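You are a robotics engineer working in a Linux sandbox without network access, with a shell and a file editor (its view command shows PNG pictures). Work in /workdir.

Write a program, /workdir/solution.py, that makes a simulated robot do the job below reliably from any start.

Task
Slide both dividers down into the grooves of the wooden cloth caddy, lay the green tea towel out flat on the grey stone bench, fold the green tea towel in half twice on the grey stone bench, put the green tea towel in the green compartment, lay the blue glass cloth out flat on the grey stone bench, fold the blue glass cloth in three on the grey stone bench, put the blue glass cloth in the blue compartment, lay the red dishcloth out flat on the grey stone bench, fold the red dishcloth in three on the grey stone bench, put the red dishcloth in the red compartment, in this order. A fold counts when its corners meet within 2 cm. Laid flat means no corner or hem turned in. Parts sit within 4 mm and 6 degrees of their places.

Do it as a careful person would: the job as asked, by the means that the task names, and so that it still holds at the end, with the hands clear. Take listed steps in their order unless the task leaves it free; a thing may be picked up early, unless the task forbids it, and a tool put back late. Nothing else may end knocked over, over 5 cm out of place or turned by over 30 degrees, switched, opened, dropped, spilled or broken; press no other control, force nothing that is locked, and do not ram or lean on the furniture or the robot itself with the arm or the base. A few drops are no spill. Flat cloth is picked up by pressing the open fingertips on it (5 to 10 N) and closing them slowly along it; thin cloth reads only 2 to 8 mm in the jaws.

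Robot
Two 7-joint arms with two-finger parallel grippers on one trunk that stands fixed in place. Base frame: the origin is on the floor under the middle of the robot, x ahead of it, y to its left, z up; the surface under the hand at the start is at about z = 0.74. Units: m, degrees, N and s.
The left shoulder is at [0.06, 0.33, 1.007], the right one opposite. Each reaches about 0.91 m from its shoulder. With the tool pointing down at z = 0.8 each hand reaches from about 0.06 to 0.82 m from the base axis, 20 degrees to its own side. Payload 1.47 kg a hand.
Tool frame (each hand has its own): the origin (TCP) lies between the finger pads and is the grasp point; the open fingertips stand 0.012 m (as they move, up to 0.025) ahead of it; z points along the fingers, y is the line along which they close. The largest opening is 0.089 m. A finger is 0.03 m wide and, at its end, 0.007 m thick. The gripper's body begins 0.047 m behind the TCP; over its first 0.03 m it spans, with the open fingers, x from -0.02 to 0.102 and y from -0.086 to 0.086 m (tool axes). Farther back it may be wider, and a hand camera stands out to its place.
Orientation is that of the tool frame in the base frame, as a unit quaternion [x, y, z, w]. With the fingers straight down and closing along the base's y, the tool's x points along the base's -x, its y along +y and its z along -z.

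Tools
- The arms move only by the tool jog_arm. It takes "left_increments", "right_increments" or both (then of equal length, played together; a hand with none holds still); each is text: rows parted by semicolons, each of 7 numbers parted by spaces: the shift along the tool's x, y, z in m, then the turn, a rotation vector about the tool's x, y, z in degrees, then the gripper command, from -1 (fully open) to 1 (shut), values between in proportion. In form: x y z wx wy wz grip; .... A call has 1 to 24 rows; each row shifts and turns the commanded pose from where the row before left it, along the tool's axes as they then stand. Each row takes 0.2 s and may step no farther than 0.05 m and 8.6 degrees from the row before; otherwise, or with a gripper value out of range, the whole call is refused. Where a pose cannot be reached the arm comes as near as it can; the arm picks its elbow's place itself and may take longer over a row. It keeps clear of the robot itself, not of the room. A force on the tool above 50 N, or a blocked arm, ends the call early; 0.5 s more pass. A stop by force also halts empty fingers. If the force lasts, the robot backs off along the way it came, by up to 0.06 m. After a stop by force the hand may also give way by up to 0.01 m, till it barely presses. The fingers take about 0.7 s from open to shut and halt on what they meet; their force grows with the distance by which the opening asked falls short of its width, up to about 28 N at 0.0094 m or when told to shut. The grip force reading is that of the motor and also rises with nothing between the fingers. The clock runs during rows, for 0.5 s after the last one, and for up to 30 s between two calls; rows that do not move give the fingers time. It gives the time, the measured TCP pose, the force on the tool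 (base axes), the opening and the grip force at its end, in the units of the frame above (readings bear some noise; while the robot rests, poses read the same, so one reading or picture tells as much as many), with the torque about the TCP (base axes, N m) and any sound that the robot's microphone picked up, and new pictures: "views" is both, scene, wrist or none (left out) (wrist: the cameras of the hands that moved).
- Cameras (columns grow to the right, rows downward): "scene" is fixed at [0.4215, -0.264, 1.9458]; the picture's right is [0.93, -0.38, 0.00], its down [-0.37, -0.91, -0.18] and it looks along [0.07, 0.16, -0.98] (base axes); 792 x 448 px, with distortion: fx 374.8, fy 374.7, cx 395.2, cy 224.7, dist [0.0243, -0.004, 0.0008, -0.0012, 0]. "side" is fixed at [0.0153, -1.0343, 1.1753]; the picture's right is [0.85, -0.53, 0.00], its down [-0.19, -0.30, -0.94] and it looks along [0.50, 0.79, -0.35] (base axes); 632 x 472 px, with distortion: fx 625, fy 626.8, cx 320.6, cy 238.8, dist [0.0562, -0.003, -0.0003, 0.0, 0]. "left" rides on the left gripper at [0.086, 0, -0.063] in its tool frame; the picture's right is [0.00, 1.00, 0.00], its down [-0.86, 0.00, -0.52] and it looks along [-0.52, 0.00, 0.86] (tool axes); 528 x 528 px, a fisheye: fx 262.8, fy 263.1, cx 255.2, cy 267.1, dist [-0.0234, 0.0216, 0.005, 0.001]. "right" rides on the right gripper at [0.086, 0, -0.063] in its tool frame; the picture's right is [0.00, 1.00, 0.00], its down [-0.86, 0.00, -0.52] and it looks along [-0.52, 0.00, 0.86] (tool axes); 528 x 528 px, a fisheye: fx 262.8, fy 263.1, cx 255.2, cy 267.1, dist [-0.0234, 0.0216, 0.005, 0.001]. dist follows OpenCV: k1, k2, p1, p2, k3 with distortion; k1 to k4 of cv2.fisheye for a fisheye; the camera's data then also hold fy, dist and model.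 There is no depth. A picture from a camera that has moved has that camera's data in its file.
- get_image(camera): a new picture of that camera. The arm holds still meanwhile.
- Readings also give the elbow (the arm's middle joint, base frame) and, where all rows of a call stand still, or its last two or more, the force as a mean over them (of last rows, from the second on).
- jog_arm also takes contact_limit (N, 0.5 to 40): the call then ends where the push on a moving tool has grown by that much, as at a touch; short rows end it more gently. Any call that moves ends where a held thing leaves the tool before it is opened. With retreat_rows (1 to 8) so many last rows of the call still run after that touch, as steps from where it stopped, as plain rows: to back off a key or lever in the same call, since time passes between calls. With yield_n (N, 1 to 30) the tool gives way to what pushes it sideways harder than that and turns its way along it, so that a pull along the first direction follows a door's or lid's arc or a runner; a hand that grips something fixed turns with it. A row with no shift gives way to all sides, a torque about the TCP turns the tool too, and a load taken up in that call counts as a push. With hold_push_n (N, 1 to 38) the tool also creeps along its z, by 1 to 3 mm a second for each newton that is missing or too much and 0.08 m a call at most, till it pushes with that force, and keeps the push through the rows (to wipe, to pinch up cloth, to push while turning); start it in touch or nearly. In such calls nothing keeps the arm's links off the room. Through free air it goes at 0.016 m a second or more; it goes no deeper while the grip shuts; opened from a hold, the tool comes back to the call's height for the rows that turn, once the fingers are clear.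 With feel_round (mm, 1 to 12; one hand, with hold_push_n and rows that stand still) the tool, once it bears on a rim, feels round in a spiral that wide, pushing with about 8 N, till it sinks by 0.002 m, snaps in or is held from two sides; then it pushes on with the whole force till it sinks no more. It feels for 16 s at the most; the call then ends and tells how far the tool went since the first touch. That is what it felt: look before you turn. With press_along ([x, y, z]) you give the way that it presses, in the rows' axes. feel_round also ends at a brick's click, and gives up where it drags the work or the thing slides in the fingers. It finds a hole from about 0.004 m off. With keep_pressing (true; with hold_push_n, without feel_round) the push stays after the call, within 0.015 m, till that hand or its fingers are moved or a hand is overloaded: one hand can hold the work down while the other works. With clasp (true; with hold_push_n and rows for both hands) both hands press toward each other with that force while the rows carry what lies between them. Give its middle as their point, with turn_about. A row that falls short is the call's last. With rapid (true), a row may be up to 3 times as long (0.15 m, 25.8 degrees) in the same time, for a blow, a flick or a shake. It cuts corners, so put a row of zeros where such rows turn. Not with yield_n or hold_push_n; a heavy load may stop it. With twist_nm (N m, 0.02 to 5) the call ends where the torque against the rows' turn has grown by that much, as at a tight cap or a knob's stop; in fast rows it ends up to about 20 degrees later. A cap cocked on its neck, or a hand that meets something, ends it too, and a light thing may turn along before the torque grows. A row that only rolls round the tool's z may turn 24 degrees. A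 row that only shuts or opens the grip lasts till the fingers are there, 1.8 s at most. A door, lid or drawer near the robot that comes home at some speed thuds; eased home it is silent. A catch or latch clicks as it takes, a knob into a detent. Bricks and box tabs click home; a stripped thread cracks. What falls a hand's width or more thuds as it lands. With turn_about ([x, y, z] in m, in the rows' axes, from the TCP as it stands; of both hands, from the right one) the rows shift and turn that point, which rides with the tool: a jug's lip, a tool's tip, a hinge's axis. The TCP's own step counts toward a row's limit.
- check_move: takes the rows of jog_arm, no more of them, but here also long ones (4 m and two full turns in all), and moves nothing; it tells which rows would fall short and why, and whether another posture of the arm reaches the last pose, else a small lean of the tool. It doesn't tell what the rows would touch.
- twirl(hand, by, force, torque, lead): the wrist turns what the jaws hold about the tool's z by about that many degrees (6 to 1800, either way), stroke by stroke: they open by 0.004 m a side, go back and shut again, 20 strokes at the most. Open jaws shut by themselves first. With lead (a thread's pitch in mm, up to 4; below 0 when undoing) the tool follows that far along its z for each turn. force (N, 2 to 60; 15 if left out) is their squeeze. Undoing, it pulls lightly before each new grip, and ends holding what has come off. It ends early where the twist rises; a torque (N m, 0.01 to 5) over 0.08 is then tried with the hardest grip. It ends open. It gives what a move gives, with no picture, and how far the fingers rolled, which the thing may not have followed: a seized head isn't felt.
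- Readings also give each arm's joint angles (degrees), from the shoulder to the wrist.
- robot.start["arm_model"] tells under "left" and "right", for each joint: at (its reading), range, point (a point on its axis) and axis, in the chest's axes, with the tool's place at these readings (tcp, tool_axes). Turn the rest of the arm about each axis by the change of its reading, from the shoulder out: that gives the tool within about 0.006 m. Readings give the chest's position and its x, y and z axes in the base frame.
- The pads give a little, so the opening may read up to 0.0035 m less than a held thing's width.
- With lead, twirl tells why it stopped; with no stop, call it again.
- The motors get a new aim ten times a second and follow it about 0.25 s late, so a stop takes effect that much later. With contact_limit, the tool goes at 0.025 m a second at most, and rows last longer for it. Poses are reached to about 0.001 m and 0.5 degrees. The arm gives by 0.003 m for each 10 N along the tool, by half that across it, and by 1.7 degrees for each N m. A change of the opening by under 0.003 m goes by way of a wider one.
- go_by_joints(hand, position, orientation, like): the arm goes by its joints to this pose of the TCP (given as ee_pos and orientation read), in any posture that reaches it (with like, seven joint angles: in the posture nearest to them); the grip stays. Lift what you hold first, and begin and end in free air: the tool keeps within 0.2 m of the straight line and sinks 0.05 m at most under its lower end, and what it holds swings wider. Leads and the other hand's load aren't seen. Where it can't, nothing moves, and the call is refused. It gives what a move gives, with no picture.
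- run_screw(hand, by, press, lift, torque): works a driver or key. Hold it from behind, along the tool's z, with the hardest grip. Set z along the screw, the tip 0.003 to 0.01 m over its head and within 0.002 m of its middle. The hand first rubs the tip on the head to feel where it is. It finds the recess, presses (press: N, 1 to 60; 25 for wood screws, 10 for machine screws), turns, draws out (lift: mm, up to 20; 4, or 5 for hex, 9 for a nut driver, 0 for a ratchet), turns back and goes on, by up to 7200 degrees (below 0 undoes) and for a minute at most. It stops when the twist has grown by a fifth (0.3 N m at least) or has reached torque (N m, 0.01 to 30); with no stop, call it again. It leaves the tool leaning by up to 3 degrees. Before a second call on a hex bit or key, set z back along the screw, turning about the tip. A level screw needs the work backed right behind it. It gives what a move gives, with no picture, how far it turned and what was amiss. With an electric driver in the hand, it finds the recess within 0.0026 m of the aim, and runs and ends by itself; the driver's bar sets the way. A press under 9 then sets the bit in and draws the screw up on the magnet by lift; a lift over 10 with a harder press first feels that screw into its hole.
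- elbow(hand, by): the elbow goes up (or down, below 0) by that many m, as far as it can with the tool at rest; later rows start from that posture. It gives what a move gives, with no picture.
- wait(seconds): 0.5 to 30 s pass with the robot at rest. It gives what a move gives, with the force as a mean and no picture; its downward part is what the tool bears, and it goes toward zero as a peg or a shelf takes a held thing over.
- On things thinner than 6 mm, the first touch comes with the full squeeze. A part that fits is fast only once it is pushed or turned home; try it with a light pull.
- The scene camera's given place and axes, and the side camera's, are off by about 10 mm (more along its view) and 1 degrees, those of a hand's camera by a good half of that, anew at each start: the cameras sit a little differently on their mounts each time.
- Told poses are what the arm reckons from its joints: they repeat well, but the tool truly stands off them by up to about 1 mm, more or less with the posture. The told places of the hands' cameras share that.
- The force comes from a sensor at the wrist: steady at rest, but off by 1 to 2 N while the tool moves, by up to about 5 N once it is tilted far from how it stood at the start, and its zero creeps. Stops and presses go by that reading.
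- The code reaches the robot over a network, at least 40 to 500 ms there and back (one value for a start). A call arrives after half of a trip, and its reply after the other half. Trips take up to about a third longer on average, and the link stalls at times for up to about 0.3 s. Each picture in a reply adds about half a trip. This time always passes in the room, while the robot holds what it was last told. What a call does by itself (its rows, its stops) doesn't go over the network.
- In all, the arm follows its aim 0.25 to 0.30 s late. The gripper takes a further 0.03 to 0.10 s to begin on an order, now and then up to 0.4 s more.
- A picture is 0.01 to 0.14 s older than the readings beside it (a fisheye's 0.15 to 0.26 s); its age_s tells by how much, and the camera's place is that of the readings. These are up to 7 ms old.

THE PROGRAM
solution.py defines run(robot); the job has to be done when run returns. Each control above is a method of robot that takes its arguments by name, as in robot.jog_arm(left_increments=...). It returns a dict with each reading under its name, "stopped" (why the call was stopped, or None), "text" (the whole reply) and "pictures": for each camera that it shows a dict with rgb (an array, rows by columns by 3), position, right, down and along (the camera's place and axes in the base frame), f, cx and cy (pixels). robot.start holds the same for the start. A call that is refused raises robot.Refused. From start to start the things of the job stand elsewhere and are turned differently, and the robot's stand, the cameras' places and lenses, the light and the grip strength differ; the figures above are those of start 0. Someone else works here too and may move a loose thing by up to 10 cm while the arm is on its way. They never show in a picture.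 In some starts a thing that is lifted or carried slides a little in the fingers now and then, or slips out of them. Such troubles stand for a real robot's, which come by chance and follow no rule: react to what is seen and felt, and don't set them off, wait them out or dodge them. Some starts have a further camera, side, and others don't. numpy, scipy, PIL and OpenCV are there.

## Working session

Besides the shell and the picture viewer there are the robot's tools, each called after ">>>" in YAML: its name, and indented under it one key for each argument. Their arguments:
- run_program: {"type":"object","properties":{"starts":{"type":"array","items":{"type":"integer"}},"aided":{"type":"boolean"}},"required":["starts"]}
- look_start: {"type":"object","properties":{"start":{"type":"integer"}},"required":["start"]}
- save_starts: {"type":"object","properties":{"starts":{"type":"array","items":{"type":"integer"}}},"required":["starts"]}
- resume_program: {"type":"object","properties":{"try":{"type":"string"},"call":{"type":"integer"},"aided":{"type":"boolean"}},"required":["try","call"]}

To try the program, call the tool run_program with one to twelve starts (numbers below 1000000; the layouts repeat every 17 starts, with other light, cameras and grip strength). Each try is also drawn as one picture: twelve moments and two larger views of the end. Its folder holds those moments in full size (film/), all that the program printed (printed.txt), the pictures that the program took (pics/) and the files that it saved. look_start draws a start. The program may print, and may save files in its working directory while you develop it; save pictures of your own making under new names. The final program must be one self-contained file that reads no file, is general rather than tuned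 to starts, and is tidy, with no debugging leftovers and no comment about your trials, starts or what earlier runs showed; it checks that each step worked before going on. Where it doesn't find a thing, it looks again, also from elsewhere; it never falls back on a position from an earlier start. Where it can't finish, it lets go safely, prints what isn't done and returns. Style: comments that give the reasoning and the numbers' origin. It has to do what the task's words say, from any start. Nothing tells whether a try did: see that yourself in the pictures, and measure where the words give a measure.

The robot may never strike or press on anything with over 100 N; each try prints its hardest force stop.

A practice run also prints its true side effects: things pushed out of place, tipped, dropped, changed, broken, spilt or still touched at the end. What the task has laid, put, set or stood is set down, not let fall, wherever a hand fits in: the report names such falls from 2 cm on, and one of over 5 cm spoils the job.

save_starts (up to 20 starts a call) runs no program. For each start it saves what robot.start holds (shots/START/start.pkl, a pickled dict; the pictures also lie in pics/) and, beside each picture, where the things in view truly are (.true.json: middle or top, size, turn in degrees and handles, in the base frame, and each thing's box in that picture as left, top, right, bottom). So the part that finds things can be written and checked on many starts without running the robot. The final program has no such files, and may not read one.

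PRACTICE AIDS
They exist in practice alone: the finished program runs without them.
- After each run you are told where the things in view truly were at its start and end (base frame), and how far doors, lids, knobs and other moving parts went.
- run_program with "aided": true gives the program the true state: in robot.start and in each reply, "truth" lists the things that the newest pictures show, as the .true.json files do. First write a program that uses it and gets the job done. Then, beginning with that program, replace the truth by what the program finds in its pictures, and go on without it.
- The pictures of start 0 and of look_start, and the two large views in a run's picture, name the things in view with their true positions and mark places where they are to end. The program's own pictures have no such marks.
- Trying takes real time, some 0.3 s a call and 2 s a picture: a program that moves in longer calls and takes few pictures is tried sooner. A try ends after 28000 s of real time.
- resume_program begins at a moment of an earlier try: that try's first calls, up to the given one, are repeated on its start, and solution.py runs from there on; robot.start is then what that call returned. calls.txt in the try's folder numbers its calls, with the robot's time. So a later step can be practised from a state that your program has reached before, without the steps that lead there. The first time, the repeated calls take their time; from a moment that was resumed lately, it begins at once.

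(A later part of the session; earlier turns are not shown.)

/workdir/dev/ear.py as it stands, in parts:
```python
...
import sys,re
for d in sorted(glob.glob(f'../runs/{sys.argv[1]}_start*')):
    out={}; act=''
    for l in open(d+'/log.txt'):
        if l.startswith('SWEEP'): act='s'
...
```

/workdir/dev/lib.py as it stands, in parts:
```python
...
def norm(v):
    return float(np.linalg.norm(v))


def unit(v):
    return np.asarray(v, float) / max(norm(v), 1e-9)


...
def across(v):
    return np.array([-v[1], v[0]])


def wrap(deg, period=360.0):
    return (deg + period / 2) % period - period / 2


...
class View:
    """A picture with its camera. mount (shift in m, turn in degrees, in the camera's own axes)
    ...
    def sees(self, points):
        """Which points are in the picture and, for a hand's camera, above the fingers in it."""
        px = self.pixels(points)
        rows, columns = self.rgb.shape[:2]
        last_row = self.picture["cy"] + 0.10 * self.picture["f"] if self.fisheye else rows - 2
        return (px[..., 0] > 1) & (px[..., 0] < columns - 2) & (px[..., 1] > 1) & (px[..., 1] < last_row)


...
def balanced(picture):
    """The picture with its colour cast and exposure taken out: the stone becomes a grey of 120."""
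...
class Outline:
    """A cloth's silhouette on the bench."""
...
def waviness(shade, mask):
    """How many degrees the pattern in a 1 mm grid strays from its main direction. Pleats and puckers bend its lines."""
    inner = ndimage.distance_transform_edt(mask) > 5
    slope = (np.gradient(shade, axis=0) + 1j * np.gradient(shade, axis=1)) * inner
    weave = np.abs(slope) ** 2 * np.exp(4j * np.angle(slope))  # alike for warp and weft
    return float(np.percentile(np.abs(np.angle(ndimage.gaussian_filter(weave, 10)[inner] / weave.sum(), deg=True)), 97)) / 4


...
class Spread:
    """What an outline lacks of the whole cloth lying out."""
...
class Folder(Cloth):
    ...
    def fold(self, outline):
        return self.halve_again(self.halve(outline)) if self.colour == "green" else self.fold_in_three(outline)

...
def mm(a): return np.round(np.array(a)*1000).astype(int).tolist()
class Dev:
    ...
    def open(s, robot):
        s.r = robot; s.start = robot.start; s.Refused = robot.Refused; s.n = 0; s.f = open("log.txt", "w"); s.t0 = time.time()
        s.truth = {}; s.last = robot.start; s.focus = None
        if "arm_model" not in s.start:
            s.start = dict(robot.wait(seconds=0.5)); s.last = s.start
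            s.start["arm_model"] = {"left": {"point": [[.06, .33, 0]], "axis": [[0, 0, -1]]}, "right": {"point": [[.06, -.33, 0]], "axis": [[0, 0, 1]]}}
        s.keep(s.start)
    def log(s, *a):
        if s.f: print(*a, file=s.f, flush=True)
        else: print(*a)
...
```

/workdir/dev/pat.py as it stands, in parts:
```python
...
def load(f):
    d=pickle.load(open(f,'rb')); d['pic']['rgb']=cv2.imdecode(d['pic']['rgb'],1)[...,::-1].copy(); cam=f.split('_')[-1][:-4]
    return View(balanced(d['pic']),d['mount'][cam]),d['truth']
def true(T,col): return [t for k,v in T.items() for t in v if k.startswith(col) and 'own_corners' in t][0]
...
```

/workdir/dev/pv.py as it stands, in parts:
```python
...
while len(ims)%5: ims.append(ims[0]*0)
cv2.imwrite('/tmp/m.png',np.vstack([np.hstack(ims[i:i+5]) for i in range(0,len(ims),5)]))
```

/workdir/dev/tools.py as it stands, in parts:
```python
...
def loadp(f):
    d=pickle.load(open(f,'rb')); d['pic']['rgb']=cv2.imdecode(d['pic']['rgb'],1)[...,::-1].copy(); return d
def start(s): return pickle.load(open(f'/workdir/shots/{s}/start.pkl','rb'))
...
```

```bash
cd /workdir/dev; cat ear.py | head -30; cat > mf.py <<'E'
import sys,glob,re,cv2,numpy as np
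ims=[]
for d in sorted(glob.glob(f'../runs/{sys.argv[1]}_start*')):
    L=open(d+'/log.txt').read()
    for m in re.finditer(r'STATE (\d+) (\w)\w+ t\d+ fill (\S+) true (\S+) short (\[.*?\]) blunt (\[.*?\]) FLAT\n(?:(?!STATE).*\n)*?RESULT \d+ before (\[.*?\]) z (\[.*?\])',L):
        b=eval(m[7]); v=sorted(b[:4]) if m[2]=='g' else b[:2]; lack=max(np.array([270,270,390,390] if m[2]=='g' else [240,240])-v)
        if lack>7 or float(m[4])<0.98:
            print(d[-3:],m[1],m[2],m[3],m[4],m[5],m[6],m[7],m[8])
            im=cv2.imread(f'{d}/d{int(m[1]):04d}_{m[2]}.jpg'); s=330/max(im.shape[:2]); im=cv2.resize(im,None,fx=s,fy=s); c=np.zeros((330,330,3),np.uint8); c[:im.shape[0],:im.shape[1]]=im; cv2.putText(c,d[-3:]+' '+m[1],(2,14),0,.5,(0,255,255),1); ims.append(c)
ims=ims[:12]
while len(ims)%4: ims.append(ims[0]*0)
cv2.imwrite('/tmp/m.png',np.vstack([np.hstack(ims[i:i+4]) for i in range(0,len(ims),4)]))
E
python3 mf.py 039
```

```text
from pat import *
import sys,re
for d in sorted(glob.glob(f'../runs/{sys.argv[1]}_start*')):
    out={}; act=''
    for l in open(d+'/log.txt'):
        if l.startswith('SWEEP'): act='s'
        if l.startswith('TWO'): act='O' if 'over True' in l else 'L'
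        if l.startswith('ONE'): act='1'
        m=re.match(r'STATE (\d+) (\w+) t\d+ fill (\S+) true (\S+)(?: short (\[.*?\]) blunt (\[.*?\]))?',l)
        if not m: continue
        o=out.setdefault(m[2],[]); s=act
        if m[5] and float(m[3])>.93 and max(eval(m[5]))<14:
            T=true(pickle.load(open(glob.glob(f'{d}/p{int(m[1]):04d}_*.pkl')[0],'rb'))['truth'],m[2]); C=np.array(T['own_corners']); H=np.array(T['corners'])[:,:2]
            z=C[:,2]-.741; L=np.linalg.norm(C[:,:2]-np.roll(C[:,:2],1,0),axis=1); full=np.where(L>.3,.39,.27 if m[2]=='green' else .24); lack=full-L; k=np.argmax(np.minimum(lack,np.roll(lack,-1)))
            s+=f'(b{max(eval(m[6]))} c{k} in{1000*(lack[k]+lack[(k+1)%4])/2:.0f} z{1000*z[k]:.0f})'+'F'*('FLAT' in l)
        o.append(s); act=''
    for c,o in out.items(): print(d.split('start')[1],c[0],''.join(o))
105 469 b 0.98 0.96 [0, 8, 2, 4] [5, 4, 0, 3] [243, 232, 4, 5] [0, 0, 0, 6]
105 681 r 1.00 0.97 [-4, 2, 4, 0] [5, 4, 6, 1] [240, 241, -4, -7] [2, 0, 0, 0]
105 738 r 1.01 0.96 [3, 4, 1, 2] [3, 1, 7, 1] [238, 230, -6, -6] [0, 2, 15, 4]
105 774 r 0.99 0.94 [6, 0, -2, 9] [5, 4, 0, 4] [233, 239, -1, -6] [0, 1, 13, 4]
106 182 g 0.97 0.98 [6, 2, 7, 2] [7, 5, 1, 2] [271, 274, 383, 375, 469, 465] [1, 5, 0, 3]
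106 374 b 0.95 0.93 [3, -1, 3, 10] [1, 4, 2, 5] [241, 244, -3, -3] [5, 0, 0, 2]
106 619 r 0.95 0.92 [8, 3, 11, -8] [5, 5, 6, 6] [210, 232, -4, 12] [0, 12, 5, 2]
107 337 b 0.97 0.94 [5, 10, 8, 2] [4, 1, 4, 2] [232, 241, 9, 2] [2, 1, 0, 2]
107 711 r 1.00 0.96 [9, 11, 3, 0] [1, 2, 2, 5] [231, 233, 5, 7] [1, 15, 9, 4]
108 196 g 0.98 0.97 [10, 4, 10, 6] [1, 0, 4, 3] [265, 264, 375, 389, 470, 460] [2, 0, 0, 0]
108 690 g 0.98 0.96 [5, 1, 9, 0] [1, 1, 4, 0] [269, 259, 383, 391, 474, 463] [5, 8, 5, 13]
108 989 b 1.01 0.97 [0, -2, 8, -1] [3, 2, 1, 0] [243, 239, 6, 5] [7, 1, 8, 0]
109 725 r 1.01 0.96 [-6, -3, 7, 0] [3, 2, 4, 3] [239, 233, 8, -3] [1, 13, 12, 13]
110 179 g 0.97 0.97 [10, 2, 4, 0] [1, 1, 1, 7] [273, 265, 381, 387, 466, 472] [0, 1, 0, 7]
110 533 b 0.99 0.96 [-3, 6, 3, 8] [1, 4, 2, 4] [237, 236, 4, 6] [6, 10, 0, 1]
110 1129 r 0.93 0.89 [8, 8, 8, 9] [4, 0, 6, 1] [239, 240, 8, 6] [8, 0, 11, 8]
111 686 b 0.95 0.93 [10, 9, 3, 3] [4, 2, 3, 4] [238, 241, -3, 4] [3, 0, 0, 0]
111 872 r 1.00 0.97 [2, 1, 0, 2] [1, 5, 4, 2] [237, 240, 0, -2] [0, 9, 3, 0]
112 610 g 0.98 0.98 [1, 2, 1, -2] [6, 5, 1, 2] [275, 267, 385, 382, 478, 461] [4, 1, 0, 15]
112 902 b 0.99 0.97 [2, 8, 3, 1] [1, 1, 2, 3] [241, 241, 5, 3] [4, 2, 3, 2]
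112 1041 r 1.00 0.97 [1, 5, -3, 4] [1, 1, 0, 5] [233, 238, 16, 9] [0, 18, 2, 5]
114 179 g 1.00 0.99 [-1, 5, 10, 0] [3, 1, 1, 0] [265, 275, 364, 394, 454, 477] [0, 0, 0, 2]
114 337 b 0.97 0.93 [3, -4, 11, 5] [6, 1, 1, 2] [237, 243, -3, -5] [4, 0, 6, 0]
114 773 r 0.95 0.9 [-3, 2, 6, 4] [7, 3, 3, 3] [236, 230, -4, 6] [9, 13, 0, 1]
114 879 r 0.96 0.92 [-4, 8, 9, -2] [3, 5, 5, 4] [233, 233, -8, 0] [17, 6, 0, 1]
115 207 g 0.98 0.98 [2, -2, 4, 6] [2, 4, 2, 2] [264, 272, 394, 377, 471, 467] [5, 14, 3, 0]
115 731 g 0.98 0.97 [2, -6, 8, 11] [4, 3, 2, 1] [251, 276, 384, 375, 474, 449] [7, 14, 0, 0]
118 263 g 1.00 0.97 [9, -3, 4, 6] [3, 1, 4, 1] [271, 268, 382, 384, 470, 466] [4, 3, 1, 0]
118 573 b 0.96 0.92 [6, -7, 9, 3] [3, 1, 4, 2] [238, 233, 8, 3] [0, 12, 7, 19]
118 776 b 0.98 0.94 [12, -9, 1, 6] [0, 7, 3, 2] [232, 242, 9, 10] [7, 0, 7, 4]
118 970 r 1.00 0.95 [1, 10, 4, 11] [0, 5, 2, 2] [228, 236, 16, 23] [3, 16, 0, 1]
119 298 g 0.98 0.98 [6, -3, 3, -1] [6, 4, 1, 3] [267, 273, 386, 378, 468, 468] [11, 0, 5, 5]
119 478 b 0.97 0.95 [11, 0, 2, 11] [2, 1, 0, 6] [226, 240, 9, 10] [3, 2, 8, 0]
119 605 b 0.99 0.96 [-2, 12, 2, 4] [5, 1, 1, 4] [241, 236, 5, 8] [8, 1, 1, 0]
119 776 r 0.99 0.94 [-2, 1, 10, 7] [2, 1, 2, 1] [239, 246, 9, 11] [0, 9, 0, 0]
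```

View /tmp/m.png

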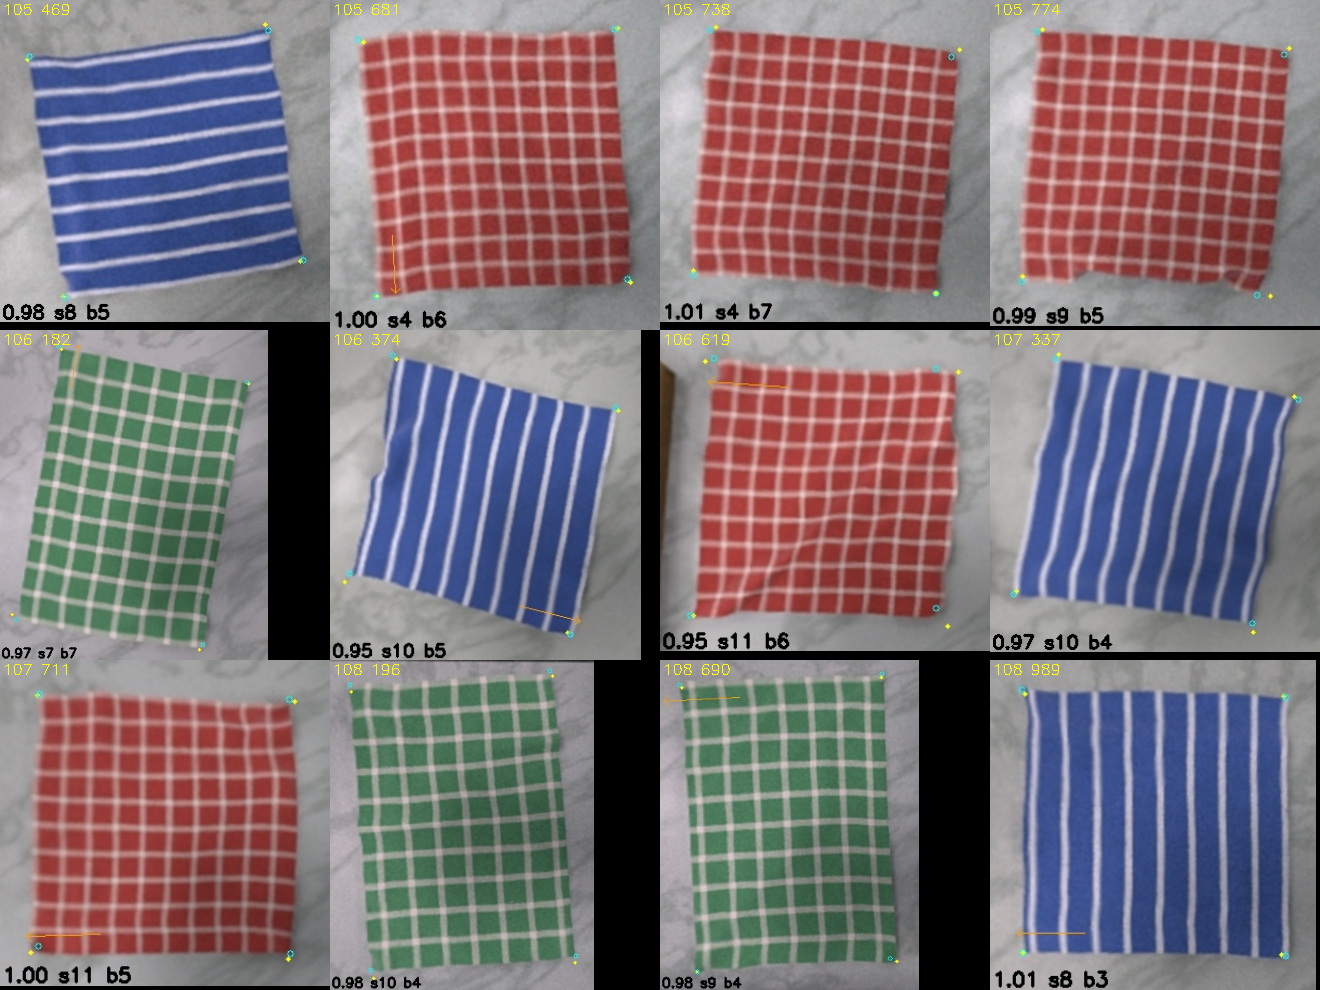

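```bash
cd /workdir/dev; cat pat.py | head -24; cat > fl2.py <<'E'
from pat import *
import re
rows=[]
for run in sys.argv[1:]:
  for d in sorted(glob.glob(f'../runs/{run}_start*')):
    L=open(d+'/log.txt').read()
    for m in re.finditer(r'STATE (\d+) (\w+) t\d+ fill (\S+) true (\S+) short (\[.*?\]) blunt (\[.*?\]) FLAT',L):
        D=loadp(glob.glob(f'{d}/p{int(m[1]):04d}_*.pkl')[0]); T=true(D['truth'],m[2]); v=View(balanced(D['pic']),D['mount']['left'])
        o=Outline(v,m[2],np.array(T['own_corners'])[:,:2]+0,lambda g:v.sees(g.points)); sp=Spread(o)
        ends=[np.linalg.norm(o.rim-c,axis=1).argmin() for c in sp.corners]; N=len(o.rim)
        S=[o.rim[(a+((b-a)%N)*np.linspace(.1,.9,17)).astype(int)%N] for a,b in zip(ends,np.roll(ends,-1))]
        nar=np.array([norm(sp.hems[i+1])-np.linalg.norm(S[i]-S[i+2][::-1],axis=1) for i in (0,1)])
        rows.append((m[2][0],float(m[4]),d[-3:],m[1],round(sp.fill,3),mm(nar.max()),mm(nar.mean(1)),mm(sp.short.max()),round(waviness(o.dye,o.mask),1)))
for r in sorted(rows): print(*r,end=' | ')
E
python3 fl2.py 036 039
```

```text
from lib import *
import glob
def load(f):
    d=pickle.load(open(f,'rb')); d['pic']['rgb']=cv2.imdecode(d['pic']['rgb'],1)[...,::-1].copy(); cam=f.split('_')[-1][:-4]
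    return View(balanced(d['pic']),d['mount'][cam]),d['truth']
def true(T,col): return [t for k,v in T.items() for t in v if k.startswith(col) and 'own_corners' in t][0]
if __name__=='__main__':
    ims=[]
    for f,col in (('026_start62/p0197','red'),('026_start71/p0171','red'),('026_start69/p0145','blue'),('026_start63/p0150','green'),('013_start60/p0114','green')):
        v,T=load(f'../runs/{f}_left.pkl'); C=np.array(true(T,col)['own_corners']); L=[norm(C[i]-C[(i+1)%4]) for i in range(4)]; print(col,mm(L))
        a,b=(np.arange(-10,n+10,0.5)/n for n in (round(500*(L[0]+L[2])),round(500*(L[1]+L[3])))); a,b=a[:,None,None],b[None,:,None]
        P=C[0]*(1-a)*(1-b)+C[1]*a*(1-b)+C[2]*a*b+C[3]*(1-a)*b; P[...,2]=.742
        ims.append(np.clip(v.sample(P)*1.2,0,255).astype(np.uint8)[...,::-1].copy())
    H=max(i.shape[0] for i in ims); ims=[np.pad(i,((0,H-i.shape[0]),(0,0),(0,0))) for i in ims]; A,B=np.hstack(ims[:3]),np.hstack(ims[3:]); W=max(A.shape[1],B.shape[1])
    cv2.imwrite('/tmp/m.png',np.vstack([np.pad(x,((0,0),(0,W-x.shape[1]),(0,0))) for x in (A,B)]))Traceback (most recent call last):
  File "/workdir/dev/fl2.py", line 4, in <module>
    for run in sys.argv[1:]:
               ^^^
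NameError: name 'sys' is not defined. Did you forget to import 'sys'?
```

```bash
cd /workdir/dev; sed -i 's/^import re/import re,sys\nfrom tools import loadp/' fl2.py; python3 fl2.py 036 039 | sed 's/, /,/g'
```

```text
b 0.92 118 573 0.963 12 [8,3] 9 8.4 | b 0.93 106 374 0.947 17 [8,7] 10 3.7 | b 0.93 111 686 0.953 11 [6,7] 9 6.9 | b 0.93 114 337 0.972 13 [10,-1] 10 6.3 | b 0.94 107 337 0.966 11 [3,6] 10 6.2 | b 0.94 118 776 0.978 9 [3,4] 12 5.1 | b 0.95 104 412 0.984 8 [-1,6] 6 4.3 | b 0.95 119 478 0.968 13 [0,9] 11 4.8 | b 0.95 t95 607 0.961 13 [2,10] 7 5.8 | b 0.95 t97 830 0.984 10 [6,0] 9 10.5 | b 0.96 100 395 0.957 13 [6,6] 11 9.0 | b 0.96 105 469 0.985 8 [-1,6] 8 5.5 | b 0.96 110 533 0.986 9 [-2,7] 8 3.6 | b 0.96 119 605 0.994 9 [-2,4] 12 6.4 | b 0.97 103 500 0.996 6 [5,-3] 6 3.1 | b 0.97 108 989 1.007 6 [-1,1] 7 3.0 | b 0.97 112 902 0.987 6 [3,2] 8 4.2 | b 0.97 t96 428 0.973 10 [7,1] 11 3.9 | b 0.97 t99 489 0.993 7 [3,0] 8 3.6 | b 0.98 102 365 0.999 6 [-1,3] 8 5.6 | b 0.98 114 421 1.012 5 [3,-4] 5 3.8 | b 0.99 109 529 1.007 5 [-3,3] 3 4.9 | g 0.96 108 690 0.979 11 [4,7] 8 7.2 | g 0.97 100 221 0.969 12 [6,6] 11 5.5 | g 0.97 101 331 0.966 14 [5,10] 12 5.0 | g 0.97 101 339 0.966 14 [5,9] 10 4.9 | g 0.97 101 346 0.967 13 [5,9] 11 4.7 | g 0.97 101 353 0.966 14 [5,9] 10 4.8 | g 0.97 101 360 0.967 14 [5,9] 10 5.0 | g 0.97 101 367 0.965 14 [5,9] 11 4.8 | g 0.97 101 374 0.967 14 [5,9] 11 4.9 | g 0.97 101 381 0.966 14 [5,9] 10 4.9 | g 0.97 101 388 0.966 14 [5,9] 12 4.8 | g 0.97 101 395 0.967 14 [5,9] 10 4.9 | g 0.97 103 198 0.981 9 [3,6] 9 5.7 | g 0.97 104 150 0.989 7 [3,4] 6 4.8 | g 0.97 108 196 0.978 13 [0,11] 10 6.5 | g 0.97 110 179 0.97 13 [6,8] 11 6.2 | g 0.97 115 731 0.983 11 [4,4] 12 6.6 | g 0.97 118 263 0.995 12 [-2,7] 9 5.8 | g 0.97 t99 264 0.97 13 [6,6] 10 5.2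 | g 0.98 102 223 0.977 10 [5,5] 9 5.0 | g 0.98 105 275 0.983 10 [5,2] 6 6.4 | g 0.98 106 182 0.973 11 [6,5] 8 5.7 | g 0.98 108 798 0.992 7 [3,2] 4 5.6 | g 0.98 111 515 0.994 11 [2,3] 5 4.7 | g 0.98 112 253 0.973 13 [4,8] 10 4.0 | g 0.98 112 610 0.981 9 [5,4] 2 4.4 | g 0.98 115 207 0.982 11 [5,3] 6 6.9 | g 0.98 119 298 0.982 11 [4,6] 6 5.1 | g 0.98 t94 481 0.987 9 [3,4] 7 4.4 | g 0.98 t96 242 0.972 10 [6,5] 7 6.0 | g 0.98 t97 677 1.001 5 [1,0] 5 5.9 | g 0.98 t98 129 0.984 11 [1,7] 10 5.5 | g 0.98 t98 136 0.985 10 [1,7] 10 5.7 | g 0.98 t98 143 0.986 11 [1,7] 11 5.6 | g 0.98 t98 150 0.984 11 [1,7] 11 5.8 | g 0.98 t98 157 0.98 12 [1,8] 10 6.0 | g 0.98 t98 164 0.986 10 [0,6] 10 5.8 | g 0.98 t98 171 0.982 11 [1,7] 11 6.0 | g 0.98 t98 178 0.982 11 [1,7] 10 5.6 | g 0.98 t98 185 0.98 12 [1,8] 11 5.9 | g 0.98 t98 192 0.983 11 [1,7] 11 5.9 | g 0.99 107 185 0.992 7 [2,3] 7 4.7 | g 0.99 114 179 1.002 7 [-1,3] 10 4.9 | g 0.99 t95 460 0.984 15 [1,9] 7 4.3 | g 1.0 109 377 0.993 8 [2,2] 9 4.7 | r 0.89 110 1129 0.935 12 [6,10] 9 8.5 | r 0.9 114 773 0.953 16 [2,11] 7 10.3 | r 0.91 114 861 0.949 13 [5,9] 11 7.4 | r 0.92 102 934 0.953 9 [7,6] 10 8.3 | r 0.92 106 619 0.947 12 [9,6] 10 5.5 | r 0.92 114 879 0.96 17 [3,10] 8 9.1 | r 0.94 105 774 0.993 10 [-3,6] 9 5.0 | r 0.94 119 776 0.986 12 [8,-3] 11 8.3 | r 0.94 t96 578 0.977 8 [6,2] 6 6.7 | r 0.95 102 1013 0.991 10 [4,0] 11 6.1 | r 0.95 118 970 0.999 8 [1,0] 10 4.2 | r 0.96 103 713 0.998 9 [0,3] 7 6.0 | r 0.96 105 738 1.011 4 [2,-3] 5 6.1 | r 0.96 107 711 0.998 9 [-2,3] 11 5.4 | r 0.96 109 725 1.006 8 [1,0] 7 5.2 | r 0.97 100 525 0.991 9 [2,2] 9 4.2 | r 0.97 104 549 1.02 3 [-1,-1] 2 4.7 | r 0.97 105 681 0.998 5 [2,1] 4 5.5 | r 0.97 111 872 0.997 6 [0,3] 2 5.3 | r 0.97 112 1041 1.002 5 [3,-1] 5 4.0 | r 0.97 t97 992 1.033 4 [-1,-5] 5 5.8 | r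 0.97 t99 907 0.999 4 [2,0] 2 4.7 | r 0.98 t95 696 0.995 8 [0,4] 11 5.5 | 
```

```bash
cd /workdir/dev; cat > z3.py <<'E'
from pat import *
import re,sys
rows=[]
def tr(d,n,col):
    f=max(f for f in glob.glob(d+'/p*.pkl') if int(f.split('/')[-1][1:5])<=n); return np.array(true(pickle.load(open(f,'rb'))['truth'],col)['own_corners'])
for run in sys.argv[1:]:
  for d in sorted(glob.glob(f'../runs/{run}_start*')):
    L=open(d+'/log.txt').read()
    for m in re.finditer(r'RESULT (\d+) before((?:(?!RESULT).)*)RESULT (\d+) fold(23\d|384)',L,re.S):
        col=re.findall(r'STATE \d+ (\w+)',L[:m.start()])[-1]; A,B=tr(d,int(m[1]),col),tr(d,int(m[3]),col); pre=m[2][:m[2].rindex('PINCH')]
        yaw=eval(re.findall(r'CREASE \S+ (.*)',L[:m.start()])[-1]); e=A[np.argsort(A[:,1])]; u=unit((e[2]+e[3]-e[0]-e[1])[:2]); v=-across(u)
        for h,s in (('r',-1),('l',1)):
            p=np.array(eval(re.findall(r'\n +%s (\[.*?\])'%h,pre)[-1]))[:2]; i=np.argsort(-s*A[:,1])[:2]; near,far=sorted(i,key=lambda k:A[k,0]); part=.5 if col=='green' else 2/3
            inset=s*((A[near]+part*(A[far]-A[near]))[:2]-p)@u
            rows.append((col[0]=='g',h,abs(wrap(yaw[h][0]-90*s))<90,mm(inset),d[-3:],mm((A[far,:2]-p)@v),mm(s*(A[far]-A[near])[:2]@u),mm(s*(B[far]-B[near])[:2]@u),mm((B[far]-B[near])[:2]@v)))
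k=None
for r in sorted(rows):
    if r[:3]!=k: k=r[:3]; print('\ngreen' if r[0] else '\nZ',r[1],'cam out' if r[2] else 'cam in','(inset,tofar,along before>after,D)')
    print(f'{r[3]},{r[5]},{r[6]}>{r[7]},{r[8]}',end='  ')
E
python3 z3.py 036 039
```

```text
Z l cam in (inset,tofar,along before>after,D)
9,85,7>16,93  10,99,-2>14,78  12,94,6>1,70  14,94,-7>-9,88  14,93,1>25,79  14,94,-14>-26,59  15,100,1>-3,91  15,90,0>-3,69  15,96,23>19,62  15,95,1>-12,68  16,95,4>-8,61  16,95,-5>1,75  17,90,-2>-4,77  17,93,-7>7,68  17,96,6>6,107  17,92,7>19,72  17,92,0>-1,96  17,94,-4>-9,72  17,97,-9>-1,68  18,103,3>-5,91  18,106,0>10,95  18,98,1>12,82  18,91,3>4,73  18,95,4>-2,69  19,83,-1>-12,62  19,101,11>3,75  19,96,14>8,72  20,90,-6>-10,67  20,100,0>-6,74  20,88,-3>-10,60  20,94,-5>8,63  21,94,10>37,66  21,97,-9>-3,89  21,95,-14>0,63  22,93,5>-3,68  22,95,-7>-4,104  23,94,3>1,85  23,95,5>18,62  27,101,5>8,69  
Z l cam out (inset,tofar,along before>after,D)
20,91,-1>-13,104  21,98,19>26,73  21,90,18>7,65  23,94,-10>1,84  25,96,-5>16,77  
Z r cam in (inset,tofar,along before>after,D)
14,99,-16>-31,65  18,92,-13>-15,59  22,99,3>-1,90  33,90,-5>16,95  
Z r cam out (inset,tofar,along before>after,D)
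12,99,-6>-29,77  12,99,-8>-12,74  14,89,-5>-19,61  14,100,11>-1,96  15,88,-4>0,67  16,102,9>8,78  17,97,-4>-6,70  17,101,-6>-1,89  17,104,-7>0,91  18,95,1>-6,73  18,94,8>-9,71  19,97,-7>-3,65  19,96,5>-15,63  20,98,-6>-23,45  20,93,-5>-14,82  20,101,-6>-9,96  20,95,-2>-7,95  21,89,3>-2,75  21,100,4>-17,72  21,100,16>7,90  21,94,-7>-5,74  21,96,-8>-24,63  22,74,-7>4,70  22,100,15>14,80  22,99,2>0,90  22,93,-4>-2,66  22,92,8>10,66  22,97,15>14,68  23,104,-3>-7,65  23,92,4>1,65  23,84,-16>-33,47  24,93,5>6,75  24,94,-4>-13,103  24,98,7>0,74  25,93,4>7,50  25,96,7>1,89  27,112,-11>5,112  27,98,-3>2,73  27,92,3>15,66  33,94,9>1,77  
green l cam in (inset,tofar,along before>after,D)
15,129,-6>-6,5  18,127,-6>-5,20  19,131,-2>4,-7  19,130,11>9,-27  20,123,1>10,-4  22,130,2>3,10  24,128,2>2,2  24,135,-4>-7,6  29,132,-4>-2,6  31,135,1>2,9  
green l cam out (inset,tofar,along before>after,D)
12,130,29>13,13  17,135,-9>-13,12  18,129,-9>-8,2  19,120,-16>-21,-6  21,126,-13>13,-32  21,132,-4>-1,5  22,129,-5>2,3  22,131,-7>0,4  22,131,2>9,-2  22,134,-11>-9,5  23,133,-8>-5,7  25,131,5>0,3  26,129,-9>-8,1  26,125,10>18,0  30,129,6>12,-32  
green r cam out (inset,tofar,along before>after,D)
17,131,-3>-2,6  17,132,18>20,20  19,137,1>-12,5  20,107,-20>-55,-35  21,138,1>-1,8  22,130,0>-2,9  22,127,-9>-10,0  24,133,9>21,25  24,130,1>12,-8  25,130,-7>-13,7  26,132,-4>-2,4  26,135,-9>-9,12  26,133,-6>-10,10  26,136,2>12,11  26,131,-4>-10,3  26,132,9>6,15  26,136,-1>-4,13  27,128,-2>-30,9  27,133,1>-1,13  27,124,-12>-6,-22  28,130,-5>-3,3  29,127,-3>-3,20  30,134,-1>32,65  30,132,-10>-10,7  31,133,2>2,9  
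```

```bash
cd /workdir/dev; python3 - <<'E'
import glob,re
for d in sorted(glob.glob('../runs/03[69]_start*')):
    L=open(d+'/log.txt').read()
    for m in re.finditer(r'fold384x135 (\[[^\]]*\])((?:(?!RESULT \d+ (?:fold|before)).)*)RESULT \d+ fold192x135 (\[[^\]]*\])',L,re.S):
        print(d[-3:],sorted(eval(m[1]))[:2],*re.findall(r'SCOOP ([\d.]+ \S+)',m[2]),max(eval(m[3])),end=' | ')
print()
for d in sorted(glob.glob('../runs/036_start*')):
    L=open(d+'/log.txt').read()
    for m in re.finditer(r'fold23\dx\d\d (\[[^\]]*\])((?:(?!RESULT \d+ (?:fold|before)).)*)RESULT \d+ stowed (\[[^\]]*\])',L,re.S):
        print(d[-3:],m[1],*re.findall(r'SCOOP ([\d.]+ \S+)',m[2]),m[3],end=' | ')
import cv2,numpy as np
ims=[]
for s,n in ((110,1159),(112,1053),(119,619),(118,998),(109,552),(111,718)):
    fs=[f for f in sorted(glob.glob(f'../runs/039_start{s}/d*_scoop*.jpg')) if 0<int(f.split('/')[-1][1:5])-n<60][:2]
    for f in fs:
        im=cv2.resize(cv2.imread(f)[120:420,120:420],(300,300)); cv2.putText(im,f'{s} {n}',(2,14),0,.5,(0,255,255),2); ims.append(im)
cv2.imwrite('/tmp/m.png',np.vstack([np.hstack(ims[i:i+4]) for i in range(0,len(ims),4)]))
E
```

```text
100 [7, 21] 2.7 27.8 37 | 102 [15, 17] 2.7 24.8 17 | 103 [14, 35] 2.7 27.4 38 | 104 [11, 15] 2.7 28.1 14 | t94 [12, 25] 2.8 23.3 32 | t95 [8, 9] 2.7 28.3 18 | t96 [14, 16] 12.3 20.2 24 | t97 [29, 33] 2.8 27.3 38 | t99 [9, 14] 2.9 27.7 14 | 105 [9, 18] 2.8 28.1 17 | 106 [8, 17] 2.8 27.7 17 | 107 [6, 9] 2.7 27.5 20 | 108 [35, 73] 2.1 28.2 169 | 108 [4, 16] 2.7 27.9 20 | 109 [3, 20] 2.7 21.0 26 | 110 [4, 13] 2.8 27.5 12 | 111 [11, 23] 2.8 28.1 15 | 112 [10, 13] 3.0 28.0 30 | 112 [11, 33] 2.7 27.8 32 | 114 [14, 19] 2.9 27.7 21 | 115 [8, 26] 3.1 19.5 34 | 115 [28, 66] 2.7 19.4 67 | 118 [6, 10] 2.4 27.9 16 | 119 [9, 10] 2.8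 28.3 32 | 
100 [49, 77, 9, 7] 3.6 28.1 [52, 78, 2, -2] | 100 [96, 105, 5, 1] 3.6 28.1 [87, 105, 0, -10] | 102 [112, 91, 8, 6] 2.1 25.2 [123, 79, -112, 3] | 102 [63, 70, 8, 0] 3.2 25.2 [81, 71, 13, -7] | 103 [95, 65, 12, 9] 3.6 28.5 [47, 76, 18, 7] | 103 [75, 68, 5, -7] 3.6 28.1 [85, 62, -7, -1] | 104 [67, 75, 27, 21] 3.2 28.0 [60, 79, 17, 22] | 104 [65, 75, 6, 7] 3.6 27.9 [58, 69, 12, 13] | t95 [66, 82, 14, 12] 3.3 27.8 [70, 81, 8, 28] | t95 [67, 69, 10, 7] 3.6 27.9 [57, 70, 9, 3] | t96 [68, 103, 16, 8] 4.0 22.5 [32, 95, 7, 3] | t96 [74, 75, 4, 3] 11.6 21.2 [88, 72, -3, -5] | t97 [75, 69, 9, 6] 3.7 28.0 [70, 59, -3, 4] | t97 [96, 60, -3, 25] 3.7 27.6 [13, 54, 33, -9] | t99 [59, 65, 14, 5] 3.6 27.6 [46, 63, 10, 13] | t99 [78, 69, 4, -1] 3.6 27.7 [81, 81, 14, 5] | 
```

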